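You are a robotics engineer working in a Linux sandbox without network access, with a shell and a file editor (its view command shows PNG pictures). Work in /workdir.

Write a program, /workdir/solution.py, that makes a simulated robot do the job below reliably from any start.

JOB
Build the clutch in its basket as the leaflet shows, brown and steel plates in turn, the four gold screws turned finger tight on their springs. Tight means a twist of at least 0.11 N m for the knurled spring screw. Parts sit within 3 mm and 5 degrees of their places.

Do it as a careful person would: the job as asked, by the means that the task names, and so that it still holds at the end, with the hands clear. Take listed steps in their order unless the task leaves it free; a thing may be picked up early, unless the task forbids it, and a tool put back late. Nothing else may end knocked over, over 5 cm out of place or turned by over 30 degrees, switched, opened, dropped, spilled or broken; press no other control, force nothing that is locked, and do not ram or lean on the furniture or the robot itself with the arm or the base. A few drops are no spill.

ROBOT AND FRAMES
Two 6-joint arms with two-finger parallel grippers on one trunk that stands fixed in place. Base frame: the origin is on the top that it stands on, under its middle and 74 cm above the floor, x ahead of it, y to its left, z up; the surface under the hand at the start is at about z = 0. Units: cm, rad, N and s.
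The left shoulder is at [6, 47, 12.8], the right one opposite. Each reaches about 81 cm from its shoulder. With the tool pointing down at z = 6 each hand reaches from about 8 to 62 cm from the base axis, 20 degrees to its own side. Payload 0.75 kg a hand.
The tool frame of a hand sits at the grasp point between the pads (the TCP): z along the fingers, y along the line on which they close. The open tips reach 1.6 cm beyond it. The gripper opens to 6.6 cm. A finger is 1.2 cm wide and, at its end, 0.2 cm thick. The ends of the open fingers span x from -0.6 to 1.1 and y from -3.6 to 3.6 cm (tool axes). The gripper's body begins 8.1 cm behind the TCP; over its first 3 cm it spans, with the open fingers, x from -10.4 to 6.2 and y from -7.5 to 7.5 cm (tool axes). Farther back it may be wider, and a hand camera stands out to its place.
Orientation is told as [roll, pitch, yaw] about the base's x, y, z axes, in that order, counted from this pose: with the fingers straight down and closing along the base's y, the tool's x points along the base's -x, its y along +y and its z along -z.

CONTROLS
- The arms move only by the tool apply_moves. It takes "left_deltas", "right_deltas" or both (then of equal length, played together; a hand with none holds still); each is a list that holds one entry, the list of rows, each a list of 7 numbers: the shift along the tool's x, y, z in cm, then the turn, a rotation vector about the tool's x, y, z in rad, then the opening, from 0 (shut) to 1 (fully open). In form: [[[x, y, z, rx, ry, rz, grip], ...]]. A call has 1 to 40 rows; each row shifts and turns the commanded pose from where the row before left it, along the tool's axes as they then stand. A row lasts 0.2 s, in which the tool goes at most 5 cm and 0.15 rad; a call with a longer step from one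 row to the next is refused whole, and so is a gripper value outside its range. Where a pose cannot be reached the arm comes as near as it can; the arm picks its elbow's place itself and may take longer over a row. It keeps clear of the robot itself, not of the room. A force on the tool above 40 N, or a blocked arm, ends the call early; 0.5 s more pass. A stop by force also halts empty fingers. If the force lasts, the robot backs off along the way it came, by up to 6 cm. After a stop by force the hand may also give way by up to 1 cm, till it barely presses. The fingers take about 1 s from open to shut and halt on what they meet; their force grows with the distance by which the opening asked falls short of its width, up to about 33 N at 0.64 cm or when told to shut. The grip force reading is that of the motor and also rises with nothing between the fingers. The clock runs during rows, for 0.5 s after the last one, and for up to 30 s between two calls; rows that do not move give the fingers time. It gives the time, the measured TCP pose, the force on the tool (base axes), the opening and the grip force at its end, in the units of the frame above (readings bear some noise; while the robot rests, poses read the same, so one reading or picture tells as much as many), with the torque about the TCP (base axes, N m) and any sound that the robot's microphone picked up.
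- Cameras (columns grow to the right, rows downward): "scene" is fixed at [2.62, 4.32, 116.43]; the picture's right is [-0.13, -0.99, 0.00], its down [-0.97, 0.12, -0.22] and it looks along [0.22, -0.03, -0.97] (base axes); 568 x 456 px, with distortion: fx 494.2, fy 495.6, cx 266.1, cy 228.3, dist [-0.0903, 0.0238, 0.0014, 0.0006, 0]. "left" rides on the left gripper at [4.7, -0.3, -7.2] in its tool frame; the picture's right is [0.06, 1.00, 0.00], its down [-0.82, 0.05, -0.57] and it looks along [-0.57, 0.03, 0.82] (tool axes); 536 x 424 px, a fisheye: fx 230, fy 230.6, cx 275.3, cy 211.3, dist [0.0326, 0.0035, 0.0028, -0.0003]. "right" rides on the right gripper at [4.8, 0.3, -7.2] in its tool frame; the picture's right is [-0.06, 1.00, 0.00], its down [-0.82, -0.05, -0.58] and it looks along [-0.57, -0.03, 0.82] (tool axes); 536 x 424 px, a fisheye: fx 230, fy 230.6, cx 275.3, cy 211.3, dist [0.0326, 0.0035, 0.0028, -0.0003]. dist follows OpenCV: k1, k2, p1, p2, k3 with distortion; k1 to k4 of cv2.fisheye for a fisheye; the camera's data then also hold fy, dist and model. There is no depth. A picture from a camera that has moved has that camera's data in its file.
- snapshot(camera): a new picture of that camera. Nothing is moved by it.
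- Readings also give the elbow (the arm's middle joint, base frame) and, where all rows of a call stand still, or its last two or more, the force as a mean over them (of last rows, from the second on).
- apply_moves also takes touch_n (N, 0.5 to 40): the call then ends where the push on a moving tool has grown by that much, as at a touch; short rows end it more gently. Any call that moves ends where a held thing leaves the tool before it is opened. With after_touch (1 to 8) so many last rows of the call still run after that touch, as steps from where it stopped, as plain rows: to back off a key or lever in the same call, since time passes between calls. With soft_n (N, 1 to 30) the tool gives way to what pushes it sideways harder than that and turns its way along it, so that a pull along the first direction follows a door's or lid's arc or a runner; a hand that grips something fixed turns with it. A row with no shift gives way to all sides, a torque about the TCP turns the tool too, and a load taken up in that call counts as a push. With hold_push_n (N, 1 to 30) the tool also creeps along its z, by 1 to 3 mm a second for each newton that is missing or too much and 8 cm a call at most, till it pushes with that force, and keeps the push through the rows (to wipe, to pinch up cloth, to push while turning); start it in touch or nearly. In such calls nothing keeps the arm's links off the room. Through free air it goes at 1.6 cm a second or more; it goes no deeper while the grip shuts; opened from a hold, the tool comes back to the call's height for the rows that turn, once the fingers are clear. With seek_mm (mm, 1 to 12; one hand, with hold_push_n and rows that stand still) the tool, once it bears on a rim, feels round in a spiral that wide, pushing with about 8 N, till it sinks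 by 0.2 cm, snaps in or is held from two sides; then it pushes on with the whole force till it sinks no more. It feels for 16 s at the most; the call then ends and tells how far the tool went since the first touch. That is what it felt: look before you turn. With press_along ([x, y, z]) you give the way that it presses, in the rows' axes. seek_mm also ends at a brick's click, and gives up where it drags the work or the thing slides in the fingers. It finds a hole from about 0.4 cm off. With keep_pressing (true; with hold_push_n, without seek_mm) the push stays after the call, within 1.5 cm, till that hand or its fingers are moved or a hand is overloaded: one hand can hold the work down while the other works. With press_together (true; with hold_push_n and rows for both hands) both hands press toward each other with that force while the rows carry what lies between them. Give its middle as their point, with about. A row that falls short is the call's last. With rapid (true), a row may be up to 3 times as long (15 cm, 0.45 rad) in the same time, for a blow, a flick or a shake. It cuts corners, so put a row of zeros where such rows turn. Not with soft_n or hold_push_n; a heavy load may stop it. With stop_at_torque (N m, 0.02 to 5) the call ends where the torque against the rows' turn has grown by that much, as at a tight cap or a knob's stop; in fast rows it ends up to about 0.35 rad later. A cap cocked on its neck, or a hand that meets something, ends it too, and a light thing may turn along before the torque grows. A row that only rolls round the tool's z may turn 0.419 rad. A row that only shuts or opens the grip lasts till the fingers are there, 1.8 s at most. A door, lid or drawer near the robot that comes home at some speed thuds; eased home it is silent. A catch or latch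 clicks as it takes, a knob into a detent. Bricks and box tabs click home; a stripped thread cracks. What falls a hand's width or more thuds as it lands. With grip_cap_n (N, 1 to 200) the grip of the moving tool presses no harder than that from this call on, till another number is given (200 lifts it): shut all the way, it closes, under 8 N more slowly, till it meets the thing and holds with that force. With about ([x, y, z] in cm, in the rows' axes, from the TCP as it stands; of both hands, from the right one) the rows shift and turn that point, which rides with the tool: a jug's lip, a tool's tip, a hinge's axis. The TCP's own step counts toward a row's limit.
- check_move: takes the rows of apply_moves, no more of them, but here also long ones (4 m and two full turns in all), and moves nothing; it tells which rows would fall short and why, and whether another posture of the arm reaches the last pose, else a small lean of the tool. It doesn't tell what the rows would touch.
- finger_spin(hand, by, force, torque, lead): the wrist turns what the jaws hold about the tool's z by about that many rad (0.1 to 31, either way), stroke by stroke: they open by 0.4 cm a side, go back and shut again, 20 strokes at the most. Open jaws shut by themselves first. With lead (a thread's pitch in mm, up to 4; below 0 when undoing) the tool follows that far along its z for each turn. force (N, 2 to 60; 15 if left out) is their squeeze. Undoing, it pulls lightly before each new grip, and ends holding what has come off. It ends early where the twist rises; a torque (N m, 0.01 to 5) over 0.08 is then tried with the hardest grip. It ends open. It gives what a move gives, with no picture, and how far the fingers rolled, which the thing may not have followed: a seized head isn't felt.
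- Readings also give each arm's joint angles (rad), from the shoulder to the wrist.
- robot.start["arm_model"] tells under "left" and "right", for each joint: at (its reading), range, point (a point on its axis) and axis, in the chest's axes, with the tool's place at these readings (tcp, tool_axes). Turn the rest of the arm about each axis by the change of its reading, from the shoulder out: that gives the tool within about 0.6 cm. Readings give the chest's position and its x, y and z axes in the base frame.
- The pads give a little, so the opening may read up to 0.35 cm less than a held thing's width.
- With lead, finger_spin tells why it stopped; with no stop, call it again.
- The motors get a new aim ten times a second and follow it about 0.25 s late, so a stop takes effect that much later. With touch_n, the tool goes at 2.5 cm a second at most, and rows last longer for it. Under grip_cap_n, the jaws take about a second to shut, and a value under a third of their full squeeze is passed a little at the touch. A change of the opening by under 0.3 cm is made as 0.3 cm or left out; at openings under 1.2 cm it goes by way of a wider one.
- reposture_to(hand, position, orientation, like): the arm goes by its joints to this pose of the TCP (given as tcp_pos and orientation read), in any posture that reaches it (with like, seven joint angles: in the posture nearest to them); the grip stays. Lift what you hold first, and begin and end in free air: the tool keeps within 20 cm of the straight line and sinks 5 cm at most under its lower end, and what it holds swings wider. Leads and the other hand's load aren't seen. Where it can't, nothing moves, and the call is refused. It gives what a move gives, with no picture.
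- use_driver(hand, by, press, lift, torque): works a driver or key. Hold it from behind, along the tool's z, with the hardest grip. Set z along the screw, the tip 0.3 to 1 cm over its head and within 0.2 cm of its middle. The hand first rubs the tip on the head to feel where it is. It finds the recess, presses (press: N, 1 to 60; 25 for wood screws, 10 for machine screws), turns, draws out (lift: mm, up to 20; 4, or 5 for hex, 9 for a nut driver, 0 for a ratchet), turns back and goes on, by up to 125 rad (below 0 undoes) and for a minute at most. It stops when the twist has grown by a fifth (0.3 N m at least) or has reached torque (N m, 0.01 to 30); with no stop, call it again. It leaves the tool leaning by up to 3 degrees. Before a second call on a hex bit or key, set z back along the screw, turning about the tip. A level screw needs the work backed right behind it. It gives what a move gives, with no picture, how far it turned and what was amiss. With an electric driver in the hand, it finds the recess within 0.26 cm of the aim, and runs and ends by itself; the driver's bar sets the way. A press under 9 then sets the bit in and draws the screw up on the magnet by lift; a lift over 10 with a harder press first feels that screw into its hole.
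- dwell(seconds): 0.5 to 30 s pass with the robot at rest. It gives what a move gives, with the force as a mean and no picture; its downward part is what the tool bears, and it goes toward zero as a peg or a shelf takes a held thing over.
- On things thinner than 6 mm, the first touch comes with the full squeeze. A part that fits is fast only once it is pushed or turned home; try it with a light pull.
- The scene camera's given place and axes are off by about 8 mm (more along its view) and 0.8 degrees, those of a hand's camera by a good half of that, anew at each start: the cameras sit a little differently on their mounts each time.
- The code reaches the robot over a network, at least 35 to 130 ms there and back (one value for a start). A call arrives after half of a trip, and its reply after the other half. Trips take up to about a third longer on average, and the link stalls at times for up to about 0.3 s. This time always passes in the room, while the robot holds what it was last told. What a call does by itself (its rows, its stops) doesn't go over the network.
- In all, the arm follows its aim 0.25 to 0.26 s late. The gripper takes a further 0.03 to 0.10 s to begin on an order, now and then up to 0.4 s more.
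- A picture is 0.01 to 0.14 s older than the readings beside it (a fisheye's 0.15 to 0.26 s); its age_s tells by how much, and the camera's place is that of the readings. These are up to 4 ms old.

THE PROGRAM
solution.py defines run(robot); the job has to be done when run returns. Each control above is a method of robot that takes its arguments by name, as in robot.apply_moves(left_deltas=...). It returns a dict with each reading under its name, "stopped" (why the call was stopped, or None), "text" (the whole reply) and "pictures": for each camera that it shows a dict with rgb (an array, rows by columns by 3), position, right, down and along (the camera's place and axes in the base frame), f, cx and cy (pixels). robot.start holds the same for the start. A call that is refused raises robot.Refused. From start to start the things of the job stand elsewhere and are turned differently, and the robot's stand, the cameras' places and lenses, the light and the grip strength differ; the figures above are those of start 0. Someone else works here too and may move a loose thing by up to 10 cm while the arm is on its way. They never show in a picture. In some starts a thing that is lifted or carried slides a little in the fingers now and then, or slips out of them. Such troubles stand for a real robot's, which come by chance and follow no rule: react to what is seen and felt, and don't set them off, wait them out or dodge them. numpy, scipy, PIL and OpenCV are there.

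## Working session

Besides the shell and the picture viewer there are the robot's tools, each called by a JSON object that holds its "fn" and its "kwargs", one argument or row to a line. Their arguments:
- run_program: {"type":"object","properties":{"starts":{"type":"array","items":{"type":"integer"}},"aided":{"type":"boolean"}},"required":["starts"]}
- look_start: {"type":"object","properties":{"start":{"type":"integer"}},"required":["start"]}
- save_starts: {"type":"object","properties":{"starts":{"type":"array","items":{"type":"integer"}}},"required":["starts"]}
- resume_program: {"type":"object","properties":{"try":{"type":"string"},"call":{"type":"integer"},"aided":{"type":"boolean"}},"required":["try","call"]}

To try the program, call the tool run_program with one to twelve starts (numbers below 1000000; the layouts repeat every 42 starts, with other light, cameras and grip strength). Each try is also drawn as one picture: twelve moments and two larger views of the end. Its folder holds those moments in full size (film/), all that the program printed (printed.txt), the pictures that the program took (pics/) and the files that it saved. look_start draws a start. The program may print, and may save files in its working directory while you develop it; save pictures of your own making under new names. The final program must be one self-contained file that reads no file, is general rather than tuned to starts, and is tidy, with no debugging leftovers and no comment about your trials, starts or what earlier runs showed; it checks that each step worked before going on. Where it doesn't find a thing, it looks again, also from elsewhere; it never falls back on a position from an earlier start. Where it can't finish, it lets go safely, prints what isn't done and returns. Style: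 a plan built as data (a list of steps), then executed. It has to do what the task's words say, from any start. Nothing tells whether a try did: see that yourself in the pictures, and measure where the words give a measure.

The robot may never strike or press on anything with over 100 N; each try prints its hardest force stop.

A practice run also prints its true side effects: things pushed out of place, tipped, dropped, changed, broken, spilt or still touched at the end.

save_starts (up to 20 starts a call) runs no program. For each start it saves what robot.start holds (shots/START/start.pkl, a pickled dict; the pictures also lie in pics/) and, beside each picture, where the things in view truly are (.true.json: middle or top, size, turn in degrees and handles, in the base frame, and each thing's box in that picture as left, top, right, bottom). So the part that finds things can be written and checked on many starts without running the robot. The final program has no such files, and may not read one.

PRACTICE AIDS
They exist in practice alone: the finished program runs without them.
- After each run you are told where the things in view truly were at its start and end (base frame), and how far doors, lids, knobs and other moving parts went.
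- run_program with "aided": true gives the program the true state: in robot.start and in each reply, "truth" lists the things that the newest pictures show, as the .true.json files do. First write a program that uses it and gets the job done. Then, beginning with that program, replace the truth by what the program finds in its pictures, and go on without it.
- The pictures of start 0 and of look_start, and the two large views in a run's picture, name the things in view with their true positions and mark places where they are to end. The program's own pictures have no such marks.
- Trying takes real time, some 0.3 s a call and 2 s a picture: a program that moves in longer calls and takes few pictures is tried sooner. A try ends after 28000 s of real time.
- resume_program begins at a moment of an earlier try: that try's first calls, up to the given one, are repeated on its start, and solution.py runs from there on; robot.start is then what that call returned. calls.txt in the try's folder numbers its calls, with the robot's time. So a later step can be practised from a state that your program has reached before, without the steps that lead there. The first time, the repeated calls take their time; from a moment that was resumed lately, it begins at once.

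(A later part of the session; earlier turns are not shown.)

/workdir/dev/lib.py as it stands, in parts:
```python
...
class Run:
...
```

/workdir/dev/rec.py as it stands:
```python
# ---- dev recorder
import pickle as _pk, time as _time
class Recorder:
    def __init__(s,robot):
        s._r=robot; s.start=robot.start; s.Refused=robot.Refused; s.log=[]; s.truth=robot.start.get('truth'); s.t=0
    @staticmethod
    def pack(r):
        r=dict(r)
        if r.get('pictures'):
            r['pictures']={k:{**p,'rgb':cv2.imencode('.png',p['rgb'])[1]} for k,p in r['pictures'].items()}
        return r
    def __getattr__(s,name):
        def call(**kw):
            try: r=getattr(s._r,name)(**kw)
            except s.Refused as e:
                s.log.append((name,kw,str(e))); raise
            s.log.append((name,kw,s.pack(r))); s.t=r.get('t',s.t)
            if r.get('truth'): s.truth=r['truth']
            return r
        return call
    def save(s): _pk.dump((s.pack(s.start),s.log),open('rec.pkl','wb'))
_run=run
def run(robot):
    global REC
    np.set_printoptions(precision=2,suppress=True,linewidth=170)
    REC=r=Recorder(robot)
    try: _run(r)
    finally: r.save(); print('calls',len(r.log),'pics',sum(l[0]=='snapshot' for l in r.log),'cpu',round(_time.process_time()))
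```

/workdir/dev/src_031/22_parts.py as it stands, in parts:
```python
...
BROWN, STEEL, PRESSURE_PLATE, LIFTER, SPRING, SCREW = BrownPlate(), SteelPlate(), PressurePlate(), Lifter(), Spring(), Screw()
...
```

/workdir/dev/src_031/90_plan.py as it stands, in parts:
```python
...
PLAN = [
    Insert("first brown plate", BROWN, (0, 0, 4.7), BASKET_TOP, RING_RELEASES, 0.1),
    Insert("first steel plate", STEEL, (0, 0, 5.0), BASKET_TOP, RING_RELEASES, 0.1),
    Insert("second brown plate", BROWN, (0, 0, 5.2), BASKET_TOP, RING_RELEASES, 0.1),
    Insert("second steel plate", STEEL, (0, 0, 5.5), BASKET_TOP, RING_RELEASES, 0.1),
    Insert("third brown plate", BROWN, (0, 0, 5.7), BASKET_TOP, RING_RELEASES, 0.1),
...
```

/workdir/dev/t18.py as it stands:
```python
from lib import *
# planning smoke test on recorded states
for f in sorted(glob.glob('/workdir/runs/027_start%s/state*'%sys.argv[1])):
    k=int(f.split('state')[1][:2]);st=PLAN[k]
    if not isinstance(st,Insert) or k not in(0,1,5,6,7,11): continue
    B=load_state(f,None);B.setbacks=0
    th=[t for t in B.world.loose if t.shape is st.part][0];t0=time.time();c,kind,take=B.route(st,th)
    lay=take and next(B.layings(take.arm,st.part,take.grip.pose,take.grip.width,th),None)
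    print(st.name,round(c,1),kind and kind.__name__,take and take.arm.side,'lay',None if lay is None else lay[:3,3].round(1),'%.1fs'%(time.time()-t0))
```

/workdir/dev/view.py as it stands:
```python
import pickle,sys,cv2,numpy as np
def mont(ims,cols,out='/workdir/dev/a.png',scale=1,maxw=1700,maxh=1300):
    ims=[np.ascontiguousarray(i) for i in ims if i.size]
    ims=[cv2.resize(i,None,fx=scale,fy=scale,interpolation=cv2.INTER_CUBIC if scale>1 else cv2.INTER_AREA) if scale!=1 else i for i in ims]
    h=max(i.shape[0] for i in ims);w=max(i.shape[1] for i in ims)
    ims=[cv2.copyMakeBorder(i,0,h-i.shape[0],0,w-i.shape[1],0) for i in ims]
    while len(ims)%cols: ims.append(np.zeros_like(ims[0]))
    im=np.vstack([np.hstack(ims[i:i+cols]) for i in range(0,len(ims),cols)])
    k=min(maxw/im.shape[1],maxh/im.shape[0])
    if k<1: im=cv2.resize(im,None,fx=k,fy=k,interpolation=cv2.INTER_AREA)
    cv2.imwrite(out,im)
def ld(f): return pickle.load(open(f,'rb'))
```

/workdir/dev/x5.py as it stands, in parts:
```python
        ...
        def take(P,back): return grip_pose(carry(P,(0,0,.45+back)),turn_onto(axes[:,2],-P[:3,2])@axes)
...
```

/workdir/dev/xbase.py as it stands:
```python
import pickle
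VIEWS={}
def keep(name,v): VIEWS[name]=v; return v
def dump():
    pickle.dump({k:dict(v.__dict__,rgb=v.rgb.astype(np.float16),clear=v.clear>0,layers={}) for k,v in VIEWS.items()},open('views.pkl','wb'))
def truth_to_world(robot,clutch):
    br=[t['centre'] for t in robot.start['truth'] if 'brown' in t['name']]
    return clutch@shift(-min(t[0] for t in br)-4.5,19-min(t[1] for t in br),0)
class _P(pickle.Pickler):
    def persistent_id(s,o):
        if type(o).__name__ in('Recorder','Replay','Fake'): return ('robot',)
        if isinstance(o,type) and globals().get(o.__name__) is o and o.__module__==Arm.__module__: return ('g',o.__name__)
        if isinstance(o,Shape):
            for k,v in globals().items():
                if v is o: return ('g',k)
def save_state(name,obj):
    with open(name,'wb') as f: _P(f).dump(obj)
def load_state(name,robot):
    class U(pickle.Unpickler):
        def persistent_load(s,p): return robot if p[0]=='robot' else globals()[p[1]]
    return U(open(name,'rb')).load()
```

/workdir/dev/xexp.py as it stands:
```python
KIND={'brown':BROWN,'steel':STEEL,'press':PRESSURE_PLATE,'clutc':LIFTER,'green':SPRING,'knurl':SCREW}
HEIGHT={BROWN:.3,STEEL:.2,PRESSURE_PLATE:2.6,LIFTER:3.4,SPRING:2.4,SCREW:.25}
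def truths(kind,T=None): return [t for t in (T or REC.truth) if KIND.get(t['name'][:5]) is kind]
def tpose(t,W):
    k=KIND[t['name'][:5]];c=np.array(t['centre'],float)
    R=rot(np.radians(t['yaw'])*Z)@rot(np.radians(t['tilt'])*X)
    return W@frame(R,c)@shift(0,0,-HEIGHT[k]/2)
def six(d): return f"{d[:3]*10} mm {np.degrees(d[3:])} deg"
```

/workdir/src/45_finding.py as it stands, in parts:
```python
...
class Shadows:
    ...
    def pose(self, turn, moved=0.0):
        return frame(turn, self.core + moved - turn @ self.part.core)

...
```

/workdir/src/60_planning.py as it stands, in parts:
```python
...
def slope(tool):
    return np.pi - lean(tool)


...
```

```bash
cd /workdir/dev; cat > t21.py <<'E'
from lib import *
R=Run('031_start2/'[:-1]) 
print(R.dir)
B=load_state('/workdir/runs/031_start2/state06_473.pkl',None);B.setbacks=0
th=[t for t in B.world.loose if t.shape is PRESSURE_PLATE][0];th.pose=R.meta[162]['located'][1];st=PLAN[6]
for k in (B.direct,B.by_the_table):
    t0=time.time();c,take=k(st,th);print(k.__name__,c,take and (take.arm.side,slope(th.pose@take.pose)),time.time()-t0)
E
python t21.py; for s in 0 7 33; do ls -d ../runs/027_start$s >/dev/null 2>&1 && python t18.py $s; done; ls -d ../runs/027*
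```

```text
/workdir/runs/031_start2
direct 0.3271256808686346 ('left', np.float64(0.1149292277792795)) 0.24795913696289062
by_the_table 0.058397912291592455 ('left', np.float64(0.11834915844622929)) 0.28578805923461914
../runs/027_start10
../runs/027_start19
../runs/027_start29
../runs/027_start30
../runs/027_start35
../runs/027_start6
```

```bash
cd /workdir/dev; (python t18.py 10 > /tmp/a.txt 2>&1 & python t18.py 30 >/tmp/b.txt 2>&1; wait); cat /tmp/a.txt /tmp/b.txt; cat build.py; cat xbase.py xexp.py | head -80
```

```text
Traceback (most recent call last):
  File "/workdir/dev/t18.py", line 8, in <module>
    lay=take and next(B.layings(take.arm,st.part,take.grip.pose,take.grip.width,th),None)
                      ~~~~~~~~~^^^^^^^^^^^^^^^^^^^^^^^^^^^^^^^^^^^^^^^^^^^^^^^^^^^^
TypeError: Planner.layings() takes 5 positional arguments but 6 were given
Traceback (most recent call last):
  File "/workdir/dev/t18.py", line 8, in <module>
    lay=take and next(B.layings(take.arm,st.part,take.grip.pose,take.grip.width,th),None)
                      ~~~~~~~~~^^^^^^^^^^^^^^^^^^^^^^^^^^^^^^^^^^^^^^^^^^^^^^^^^^^^
TypeError: Planner.layings() takes 5 positional arguments but 6 were given
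import sys,glob
parts=[open(f).read().strip('\n') for f in sorted(glob.glob('/workdir/src/*.py'))]
args=sys.argv[1:]
if args!=['final']:
    parts+=[open(f'/workdir/dev/{a}.py').read() for a in args]+[open('/workdir/dev/rec.py').read()]
open('/workdir/solution.py','w').write('\n\n\n'.join(parts)+'\n')
compile(open('/workdir/solution.py').read(),'solution','exec')
import pickle
VIEWS={}
def keep(name,v): VIEWS[name]=v; return v
def dump():
    pickle.dump({k:dict(v.__dict__,rgb=v.rgb.astype(np.float16),clear=v.clear>0,layers={}) for k,v in VIEWS.items()},open('views.pkl','wb'))
def truth_to_world(robot,clutch):
    br=[t['centre'] for t in robot.start['truth'] if 'brown' in t['name']]
    return clutch@shift(-min(t[0] for t in br)-4.5,19-min(t[1] for t in br),0)
class _P(pickle.Pickler):
    def persistent_id(s,o):
        if type(o).__name__ in('Recorder','Replay','Fake'): return ('robot',)
        if isinstance(o,type) and globals().get(o.__name__) is o and o.__module__==Arm.__module__: return ('g',o.__name__)
        if isinstance(o,Shape):
            for k,v in globals().items():
                if v is o: return ('g',k)
def save_state(name,obj):
    with open(name,'wb') as f: _P(f).dump(obj)
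def load_state(name,robot):
    class U(pickle.Unpickler):
        def persistent_load(s,p): return robot if p[0]=='robot' else globals()[p[1]]
    return U(open(name,'rb')).load()
KIND={'brown':BROWN,'steel':STEEL,'press':PRESSURE_PLATE,'clutc':LIFTER,'green':SPRING,'knurl':SCREW}
HEIGHT={BROWN:.3,STEEL:.2,PRESSURE_PLATE:2.6,LIFTER:3.4,SPRING:2.4,SCREW:.25}
def truths(kind,T=None): return [t for t in (T or REC.truth) if KIND.get(t['name'][:5]) is kind]
def tpose(t,W):
    k=KIND[t['name'][:5]];c=np.array(t['centre'],float)
    R=rot(np.radians(t['yaw'])*Z)@rot(np.radians(t['tilt'])*X)
    return W@frame(R,c)@shift(0,0,-HEIGHT[k]/2)
def six(d): return f"{d[:3]*10} mm {np.degrees(d[3:])} deg"
```

```bash
cd /workdir/dev; sed -i 's/,take.grip.width,th)/,take.grip.width)/' t18.py; (python t18.py 10 > /tmp/a.txt 2>&1 & python t18.py 30 >/tmp/b.txt 2>&1; wait); cat /tmp/a.txt /tmp/b.txt; cd ..; python dev/build.py final; python -m pyflakes solution.py 2>&1 | head; wc solution.py
```

```text
first brown plate 0.9 direct left lay [  9. -12.   0.] 0.7s
first steel plate 2.4 direct right lay [  9. -12.   0.] 5.6s
lifter 0.8 direct left lay [12.  6.  0.] 1.1s
pressure plate 0.3 direct left lay [9. 9. 0.] 0.2s
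spring 1 0.6 direct right lay [ 9.   6.  -0.1] 0.6s
screw 1 8.6 hand_to_hand right lay [12.  -0.   1.4] 1.6s
first brown plate 0.9 direct left lay [15.  0.  0.] 0.6s
first steel plate 2.8 direct right lay [15.  0.  0.] 4.0s
lifter 10.3 hand_to_hand right lay [12.9 -1.6  1.6] 1.5s
pressure plate 0.3 direct left lay [15.  0.  0.] 0.2s
spring 1 0.1 direct left lay [12.   0.  -0.1] 0.2s
screw 1 8.3 hand_to_hand right lay [12.  -0.   1.4] 1.1s
python3.13: No module named pyflakes
  2505  13983 119507 solution.py
```

{"fn": "run_program", "kwargs": {
  "starts": [4,9,14,17,22,23],
  "aided": false
}}

```text
start 4: the program ran to its end; ended at 2528 s after 1502 calls; force stops 0; side effects: none; picture: runs/032_start4/film.png
truly, at the start (base frame, cm): brown friction plate middle [28.5, 19.0, 1.5], turned -90.0 degrees; steel clutch plate middle [28.7, -19.1, 1.4], turned -91.0 degrees; brown friction plate middle [28.5, 35.0, 1.5], turned -90.0 degrees; steel clutch plate middle [28.5, -35.0, 1.4], turned -90.0 degrees; brown friction plate middle [44.5, 19.0, 1.5], turned -90.0 degrees; clutch lifter middle [40.6, -22.0, 1.7], turned 101.0 degrees; pressure plate middle [58.5, 35.1, 1.3], turned -110.0 degrees; green clutch spring middle [43.0, -15.7, 1.2], turned -157.0 degrees; green clutch spring middle [46.8, 6.9, 1.2], turned 114.0 degrees; green clutch spring middle [49.5, -9.6, 1.2], turned 37.0 degrees; green clutch spring middle [53.3, -29.2, 1.2], turned -27.0 degrees; knurled spring screw middle [23.7, -30.8, 1.2], turned -30.0 degrees; knurled spring screw middle [23.4, -12.0, 1.2], turned 7.0 degrees; knurled spring screw middle [32.3, -44.1, 1.2], turned -138.0 degrees; knurled spring screw middle [47.1, -3.6, 1.2], turned -13.0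 degrees; leaflet middle [66.7, -2.4, 13.3], turned -90.0 degrees
truly, at the end (base frame, cm): brown friction plate middle [33.0, 0.0, 4.8], turned -180.0 degrees; brown friction plate middle [33.1, 0.0, 5.8], turned -90.0 degrees; brown friction plate middle [33.0, 0.0, 5.3], turned 180.0 degrees; clutch lifter middle [33.0, 0.0, 6.3], turned 123.0 degrees; pressure plate middle [33.0, 0.1, 7.2], turned 180.0 degrees; green clutch spring middle [34.9, 2.0, 8.0], turned 39.0 degrees; green clutch spring middle [31.1, -1.9, 8.0], turned 48.0 degrees; green clutch spring middle [34.9, -1.9, 8.0], turned 66.0 degrees; knurled spring screw middle [31.1, -1.9, 9.4], turned 21.0 degrees; knurled spring screw middle [31.1, 1.9, 9.4], turned 116.0 degrees; knurled spring screw middle [34.9, -1.9, 9.4], turned 56.0 degrees; knurled spring screw middle [34.9, 1.9, 9.4], turned -78.0 degrees
second brown plate: the left arm was stopped: stopped in row 16 (left hand): the held thing left the tool; the commanded pose is now the measured one
second brown plate: the brown plate is not in its place
third brown plate: the left arm was stopped: stopped in row 5 (left hand): the held thing left the tool; the commanded pose is now the measured one
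screw 2: the screw is not where it was
screw 2: the screw is not where it was

start 9: the program ran to its end; ended at 2406 s after 1426 calls; force stops 0; side effects: none; picture: runs/032_start9/film.png
truly, at the start (base frame, cm): brown friction plate middle [28.5, 19.0, 1.5], turned -90.0 degrees; steel clutch plate middle [25.0, -20.5, 1.3], turned -93.0 degrees; brown friction plate middle [28.5, 35.0, 1.5], turned -90.0 degrees; steel clutch plate middle [26.6, -38.1, 1.1], turned -88.0 degrees; brown friction plate middle [44.5, 19.0, 1.5], turned -90.0 degrees; clutch lifter middle [38.8, -27.5, 1.7], turned -122.0 degrees; pressure plate middle [43.7, 46.1, 1.3], turned -94.0 degrees; green clutch spring middle [38.0, -36.1, 1.2], turned 2.0 degrees; green clutch spring middle [51.2, -5.1, 1.2], turned 22.0 degrees; green clutch spring middle [68.7, -30.0, 1.2], turned -37.0 degrees; green clutch spring middle [39.2, -19.9, 1.2], turned 149.0 degrees; knurled spring screw middle [43.0, -28.3, 1.2], turned 140.0 degrees; knurled spring screw middle [54.1, -14.0, 1.2], turned -57.0 degrees; knurled spring screw middle [40.6, -42.7, 1.2], turned -141.0 degrees; knurled spring screw middle [46.8, -10.3, 1.2], turned -30.0 degrees; leaflet middle [66.8, 3.2, 13.3], turned -87.0 degrees
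truly, at the end (base frame, cm): brown friction plate middle [33.0, 0.1, 4.8], turned -180.0 degrees; brown friction plate middle [33.0, 0.0, 5.8], turned -45.0 degrees; brown friction plate middle [33.0, 0.0, 5.3], turned -180.0 degrees; clutch lifter middle [33.0, 0.0, 6.3], turned -102.0 degrees; pressure plate middle [33.0, 0.0, 7.2], turned 180.0 degrees; green clutch spring middle [31.1, -1.9, 8.0], turned 48.0 degrees; green clutch spring middle [34.9, 1.9, 8.0], turned 26.0 degrees; green clutch spring middle [34.9, -1.9, 8.0], turned 53.0 degrees; green clutch spring middle [31.1, 1.9, 8.0], turned -91.0 degrees; knurled spring screw middle [31.1, -1.9, 9.4], turned 157.0 degrees; knurled spring screw middle [31.1, 1.9, 9.4], turned 30.0 degrees; knurled spring screw middle [34.9, -1.9, 9.4], turned 85.0 degrees; knurled spring screw middle [34.9, 1.9, 9.4], turned -30.0 degrees
first steel plate: the right arm was stopped: stopped in row 15 (right hand): the held thing left the tool; the commanded pose is now the measured one
third brown plate: the left arm was stopped: stopped in row 7 (left hand): the held thing left the tool; the commanded pose is now the measured one
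spring 2: the spring is not where it was
spring 2: the spring is not where it was
screw 3: the left arm cannot reach a pose

start 14: the program ran to its end; ended at 2168 s after 1273 calls; force stops 0; side effects: none; picture: runs/032_start14/film.png
truly, at the start (base frame, cm): brown friction plate middle [28.5, 19.0, 1.5], turned -90.0 degrees; steel clutch plate middle [28.8, -16.7, 1.4], turned -92.0 degrees; brown friction plate middle [28.5, 35.0, 1.5], turned -90.0 degrees; steel clutch plate middle [30.0, -38.0, 1.2], turned -95.0 degrees; brown friction plate middle [44.5, 19.0, 1.5], turned -90.0 degrees; clutch lifter middle [46.3, 2.1, 1.7], turned 6.0 degrees; pressure plate middle [54.4, 41.3, 1.3], turned -45.0 degrees; green clutch spring middle [49.5, -5.8, 1.2], turned 14.0 degrees; green clutch spring middle [41.8, -29.1, 1.2], turned 157.0 degrees; green clutch spring middle [43.4, -9.2, 1.2], turned -179.0 degrees; knurled spring screw middle [20.0, -15.6, 1.2], turned 73.0 degrees; knurled spring screw middle [29.2, -43.6, 1.0], turned -43.0 degrees; knurled spring screw middle [35.6, -44.1, 1.2], turned -102.0 degrees; knurled spring screw middle [22.5, -38.7, 1.2], turned 6.0 degrees; leaflet middle [64.9, -4.4, 13.3], turned -91.0 degrees
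truly, at the end (base frame, cm): brown friction plate middle [33.0, 0.0, 4.8], turned -180.0 degrees; brown friction plate middle [33.0, 0.0, 5.8], turned 179.0 degrees; brown friction plate middle [33.0, 0.0, 5.3], turned 179.0 degrees; clutch lifter middle [33.0, 0.0, 6.3], turned 10.0 degrees; pressure plate middle [32.9, 0.0, 7.2], turned -90.0 degrees; green clutch spring middle [31.1, -1.9, 8.0], turned -177.0 degrees; green clutch spring middle [34.9, -2.0, 8.0], turned 86.0 degrees; knurled spring screw middle [34.9, 1.9, 9.4], turned -51.0 degrees; knurled spring screw middle [31.1, 1.9, 9.4], turned 64.0 degrees; knurled spring screw middle [34.9, -1.9, 9.4], turned -10.0 degrees; knurled spring screw middle [31.1, -1.9, 9.4], turned -112.0 degrees

start 17: the program ran to its end; ended at 2111 s after 1244 calls; force stops 0; side effects: none; picture: runs/032_start17/film.png
truly, at the start (base frame, cm): brown friction plate middle [23.5, 24.0, 1.5], turned -90.0 degrees; steel clutch plate middle [16.8, -13.4, 0.9], turned -95.0 degrees; brown friction plate middle [23.5, 40.0, 1.5], turned -90.0 degrees; steel clutch plate middle [27.0, -30.0, 1.3], turned -87.0 degrees; brown friction plate middle [39.5, 24.0, 1.5], turned -90.0 degrees; clutch lifter middle [47.2, 2.1, 1.7], turned 38.0 degrees; pressure plate middle [60.0, 34.4, 1.3], turned -74.0 degrees; green clutch spring middle [17.5, -4.0, 1.2], turned -171.0 degrees; green clutch spring middle [46.7, -21.7, 1.2], turned 168.0 degrees; green clutch spring middle [14.9, -35.1, 1.2], turned -26.0 degrees; green clutch spring middle [40.7, 12.2, 1.2], turned 3.0 degrees; knurled spring screw middle [22.7, -4.5, 0.9], turned 111.0 degrees; knurled spring screw middle [47.3, -35.0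, 1.2], turned -146.0 degrees; knurled spring screw middle [31.9, -33.8, 0.9], turned -141.0 degrees; knurled spring screw middle [33.0, -7.4, 1.2], turned 142.0 degrees; leaflet middle [62.5, -7.5, 13.3], turned -88.0 degrees
truly, at the end (base frame, cm): brown friction plate middle [27.9, 5.0, 4.8], turned -180.0 degrees; brown friction plate middle [28.0, 5.0, 5.8], turned 180.0 degrees; brown friction plate middle [28.0, 5.0, 5.3], turned -180.0 degrees; clutch lifter middle [28.0, 5.0, 6.3], turned 37.0 degrees; pressure plate middle [28.0, 5.0, 7.2], turned 180.0 degrees; green clutch spring middle [29.9, 6.9, 8.0], turned 129.0 degrees; green clutch spring middle [26.0, 3.1, 8.0], turned -159.0 degrees; green clutch spring middle [29.9, 3.0, 8.0], turned -133.0 degrees; green clutch spring middle [26.1, 6.9, 8.0], turned -13.0 degrees; knurled spring screw middle [29.9, 6.9, 9.4], turned -171.0 degrees; knurled spring screw middle [29.9, 3.1, 9.4], turned 46.0 degrees; knurled spring screw middle [26.1, 3.1, 9.4], turned -18.0 degrees; knurled spring screw middle [26.1, 6.9, 9.4], turned 162.0 degrees

start 22: the program ran to its end; ended at 2272 s after 1344 calls; force stops 0; side effects: none; picture: runs/032_start22/film.png
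truly, at the start (base frame, cm): brown friction plate middle [28.5, 19.0, 1.5], turned -90.0 degrees; steel clutch plate middle [28.5, -19.0, 1.4], turned -90.0 degrees; brown friction plate middle [28.5, 35.0, 1.5], turned -90.0 degrees; steel clutch plate middle [28.9, -34.9, 1.4], turned -90.0 degrees; brown friction plate middle [44.5, 19.0, 1.5], turned -90.0 degrees; clutch lifter middle [48.9, -7.4, 1.7], turned -80.0 degrees; pressure plate middle [57.9, 38.9, 1.3], turned -86.0 degrees; green clutch spring middle [15.6, 1.6, 1.2], turned -177.0 degrees; green clutch spring middle [53.5, -11.9, 1.2], turned -143.0 degrees; green clutch spring middle [66.0, -31.2, 1.2], turned 148.0 degrees; green clutch spring middle [43.1, -15.1, 1.2], turned 54.0 degrees; knurled spring screw middle [35.0, -11.0, 1.2], turned -36.0 degrees; knurled spring screw middle [35.7, -24.9, 1.2], turned -167.0 degrees; knurled spring screw middle [51.4, -34.9, 0.9], turned 76.0 degrees; knurled spring screw middle [17.0, -17.1, 1.2], turned -175.0 degrees; leaflet middle [67.2, -4.0, 13.3], turned -90.0 degrees
truly, at the end (base frame, cm): brown friction plate middle [33.0, 0.0, 4.8], turned -180.0 degrees; brown friction plate middle [33.0, 0.0, 5.8], turned -180.0 degrees; brown friction plate middle [33.1, 0.0, 5.3], turned -180.0 degrees; clutch lifter middle [33.0, 0.0, 6.3], turned -80.0 degrees; pressure plate middle [32.9, 0.0, 7.2], turned 180.0 degrees; green clutch spring middle [34.9, 1.9, 8.0], turned 165.0 degrees; green clutch spring middle [31.1, -1.9, 8.0], turned -109.0 degrees; green clutch spring middle [34.8, -1.9, 8.0], turned -151.0 degrees; green clutch spring middle [31.0, 1.9, 8.0], turned 112.0 degrees; knurled spring screw middle [34.9, 1.9, 9.4],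 turned 105.0 degrees; knurled spring screw middle [31.1, -1.9, 9.4], turned 57.0 degrees; knurled spring screw middle [34.9, -1.9, 9.4], turned 28.0 degrees; knurled spring screw middle [31.1, 1.9, 9.4], turned 79.0 degrees
screw 3: the fingers missed the screw
screw 3: the screw is not where it was
screw 3: the fingers missed the screw
screw 3: the right arm fell short of its aim
screw 3: the right arm fell short of its aim

start 23: the program ran to its end; ended at 2150 s after 1262 calls; force stops 0; side effects: none; picture: runs/032_start23/film.png
truly, at the start (base frame, cm): brown friction plate middle [23.5, 29.0, 1.5], turned -90.0 degrees; steel clutch plate middle [23.6, -10.6, 1.4], turned -91.0 degrees; brown friction plate middle [23.5, 45.0, 1.5], turned -90.0 degrees; steel clutch plate middle [25.4, -24.8, 1.4], turned -91.0 degrees; brown friction plate middle [39.5, 29.0, 1.5], turned -90.0 degrees; clutch lifter middle [32.9, -2.2, 1.7], turned 18.0 degrees; pressure plate middle [47.1, 48.0, 1.3], turned -87.0 degrees; green clutch spring middle [13.9, -23.2, 1.2], turned 43.0 degrees; green clutch spring middle [43.3, 4.0, 1.2], turned 71.0 degrees; green clutch spring middle [33.0, -14.7, 1.2], turned 146.0 degrees; green clutch spring middle [34.3, -25.5, 1.2], turned 44.0 degrees; knurled spring screw middle [23.0, -26.9, 1.2], turned 35.0 degrees; knurled spring screw middle [36.4, 11.5, 2.1], turned -167.0 degrees; knurled spring screw middle [27.8, -31.0, 1.2], turned 108.0 degrees; knurled spring screw middle [42.3, -34.1, 1.2], turned -134.0 degrees; leaflet middle [57.9, 15.4, 13.3], turned -88.0 degrees
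truly, at the end (base frame, cm): brown friction plate middle [28.0, 10.0, 4.8], turned -180.0 degrees; brown friction plate middle [28.0, 10.0, 5.8], turned 180.0 degrees; brown friction plate middle [28.0, 10.1, 5.3], turned -180.0 degrees; clutch lifter middle [28.0, 10.0, 6.3], turned 34.0 degrees; pressure plate middle [28.0, 10.0, 7.2], turned 180.0 degrees; green clutch spring middle [26.1, 8.1, 8.0], turned 117.0 degrees; green clutch spring middle [30.0, 11.9, 8.0], turned 43.0 degrees; green clutch spring middle [29.9, 8.1, 8.0], turned -170.0 degrees; knurled spring screw middle [26.1, 11.9, 9.4], turned -35.0 degrees; knurled spring screw middle [29.9, 11.9, 9.4], turned -64.0 degrees; knurled spring screw middle [26.1, 8.1, 9.4], turned -124.0 degrees; knurled spring screw middle [29.9, 8.1, 9.4], turned 81.0 degrees
first brown plate: the left arm was stopped: stopped in row 9 (left hand): the held thing left the tool; the commanded pose is now the measured one
spring 2: the spring is not where it was
spring 4: the spring is not where it was
```

```bash
cd /workdir; cp solution.py dev/solution_032.py; ls runs/032_start22 runs/032_start22/film; ls runs/032_start22/pics | wc -l; ls runs/032_start22/pics | head -5; grep -n -i -E "stopped|short|fell" runs/032_start22/calls.txt | cut -c1-200 | head -20; sed -n 1000,1003p runs/032_start22/calls.txt | cut -c1-300
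```

```text
runs/032_start22:
calls.txt
film
film.png
pics
printed.txt
solution.py

runs/032_start22/film:
00_0s.png
01_54s.png
02_103s.png
03_225s.png
04_351s.png
05_540s.png
06_743s.png
07_920s.png
08_1145s.png
09_1574s.png
10_1936s.png
11_2272s.png
432
000_left.json
000_left.png
000_right.json
000_right.png
000_scene.json
1000 1695.1 s apply_moves
1001 1695.2 s snapshot
1002 1696.7 s apply_moves
1003 1696.8 s snapshot
```

View /workdir/runs/032_start22/film.png

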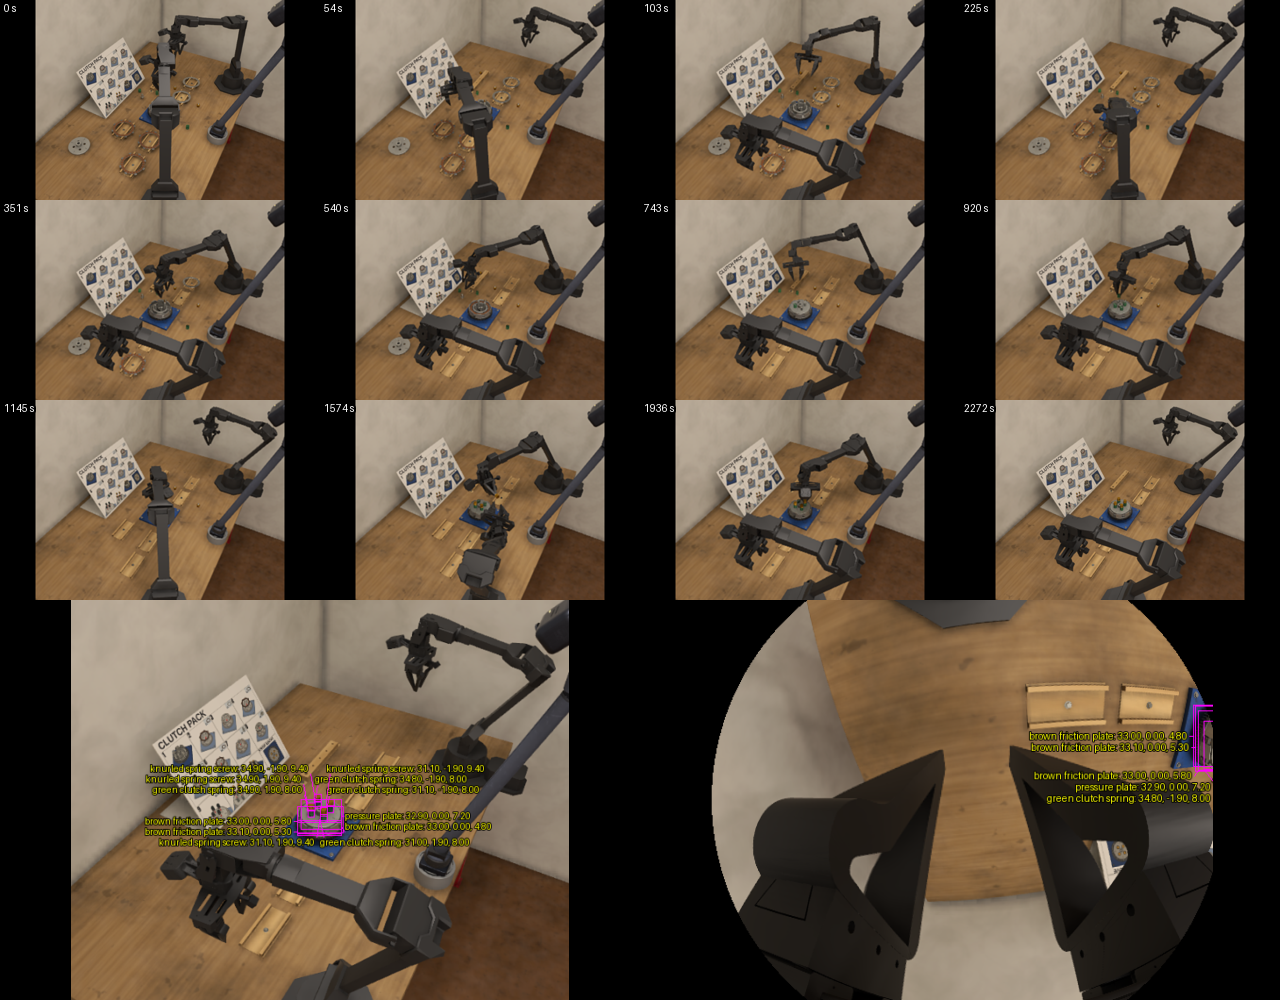

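```bash
cd /workdir/dev; cat view.py; ls ../runs/032_start22/pics | tail -130 | grep png | tr '\n' ' '; cat ../runs/032_start22/pics/$(ls ../runs/032_start22/pics | tail -2 | head -1) | head -c 900; grep -c snapshot ../runs/032_start22/calls.txt
```

```text
import pickle,sys,cv2,numpy as np
def mont(ims,cols,out='/workdir/dev/a.png',scale=1,maxw=1700,maxh=1300):
    ims=[np.ascontiguousarray(i) for i in ims if i.size]
    ims=[cv2.resize(i,None,fx=scale,fy=scale,interpolation=cv2.INTER_CUBIC if scale>1 else cv2.INTER_AREA) if scale!=1 else i for i in ims]
    h=max(i.shape[0] for i in ims);w=max(i.shape[1] for i in ims)
    ims=[cv2.copyMakeBorder(i,0,h-i.shape[0],0,w-i.shape[1],0) for i in ims]
    while len(ims)%cols: ims.append(np.zeros_like(ims[0]))
    im=np.vstack([np.hstack(ims[i:i+cols]) for i in range(0,len(ims),cols)])
    k=min(maxw/im.shape[1],maxh/im.shape[0])
    if k<1: im=cv2.resize(im,None,fx=k,fy=k,interpolation=cv2.INTER_AREA)
    cv2.imwrite(out,im)
def ld(f): return pickle.load(open(f,'rb'))
509_left.png 515_left.png 519_right.png 522_right.png 527_right.png 535_right.png 537_right.png 545_right.png 548_right.png 556_right.png 563_right.png 568_right.png 571_right.png 577_right.png 579_right.png 582_right.png 587_right.png 598_right.png 600_right.png 608_right.png 612_right.png 619_right.png 621_right.png 624_right.png 628_right.png 639_right.png 642_right.png 646_right.png 650_right.png 656_right.png 658_right.png 661_right.png 665_right.png 673_right.png 677_right.png 683_left.png 685_left.png 698_left.png 700_left.png 706_left.png 709_left.png 714_left.png 720_left.png 723_left.png 815_right.png 818_right.png 822_right.png 830_right.png 832_right.png 839_left.png 841_left.png 857_left.png 860_left.png 868_left.png 875_left.png 882_left.png 890_left.png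 895_left.png 901_left.png 904_left.png 977_right.png 980_right.png 984_right.png 992_right.png 994_right.png {"position": [22.17, 0.96, 24.28], "right": [0.1566, 0.2726, 0.9493], "down": [0.9581, 0.1919, -0.2131], "along": [-0.2402, 0.9428, -0.2311], "f": 230.0, "cx": 275.3, "cy": 211.3, "fy": 230.6, "dist": [0.0326, 0.0035, 0.0028, -0.0003], "model": "fisheye", "age_s": 0.167}213
```

```bash
cd /workdir/dev; cat > pm.py <<'E'
import sys,glob,cv2,os
from view import mont
d,a,b=sys.argv[1],int(sys.argv[2]),int(sys.argv[3])
F=sorted((int(os.path.basename(f).split('_')[0]),f) for f in glob.glob(f'/workdir/runs/{d}/pics/*.png'))
ims=[]
for n,f in F:
    if a<=n<=b:
        im=cv2.imread(f)[::-1,::-1][60:340,110:430].copy();cv2.putText(im,os.path.basename(f)[:-4],(3,14),0,.5,(0,255,255),1);ims.append(im)
print(len(ims));mont(ims,int(sys.argv[4]) if len(sys.argv)>4 else 6)
E
python pm.py 032_start22 977 1130
```

```text
22
```

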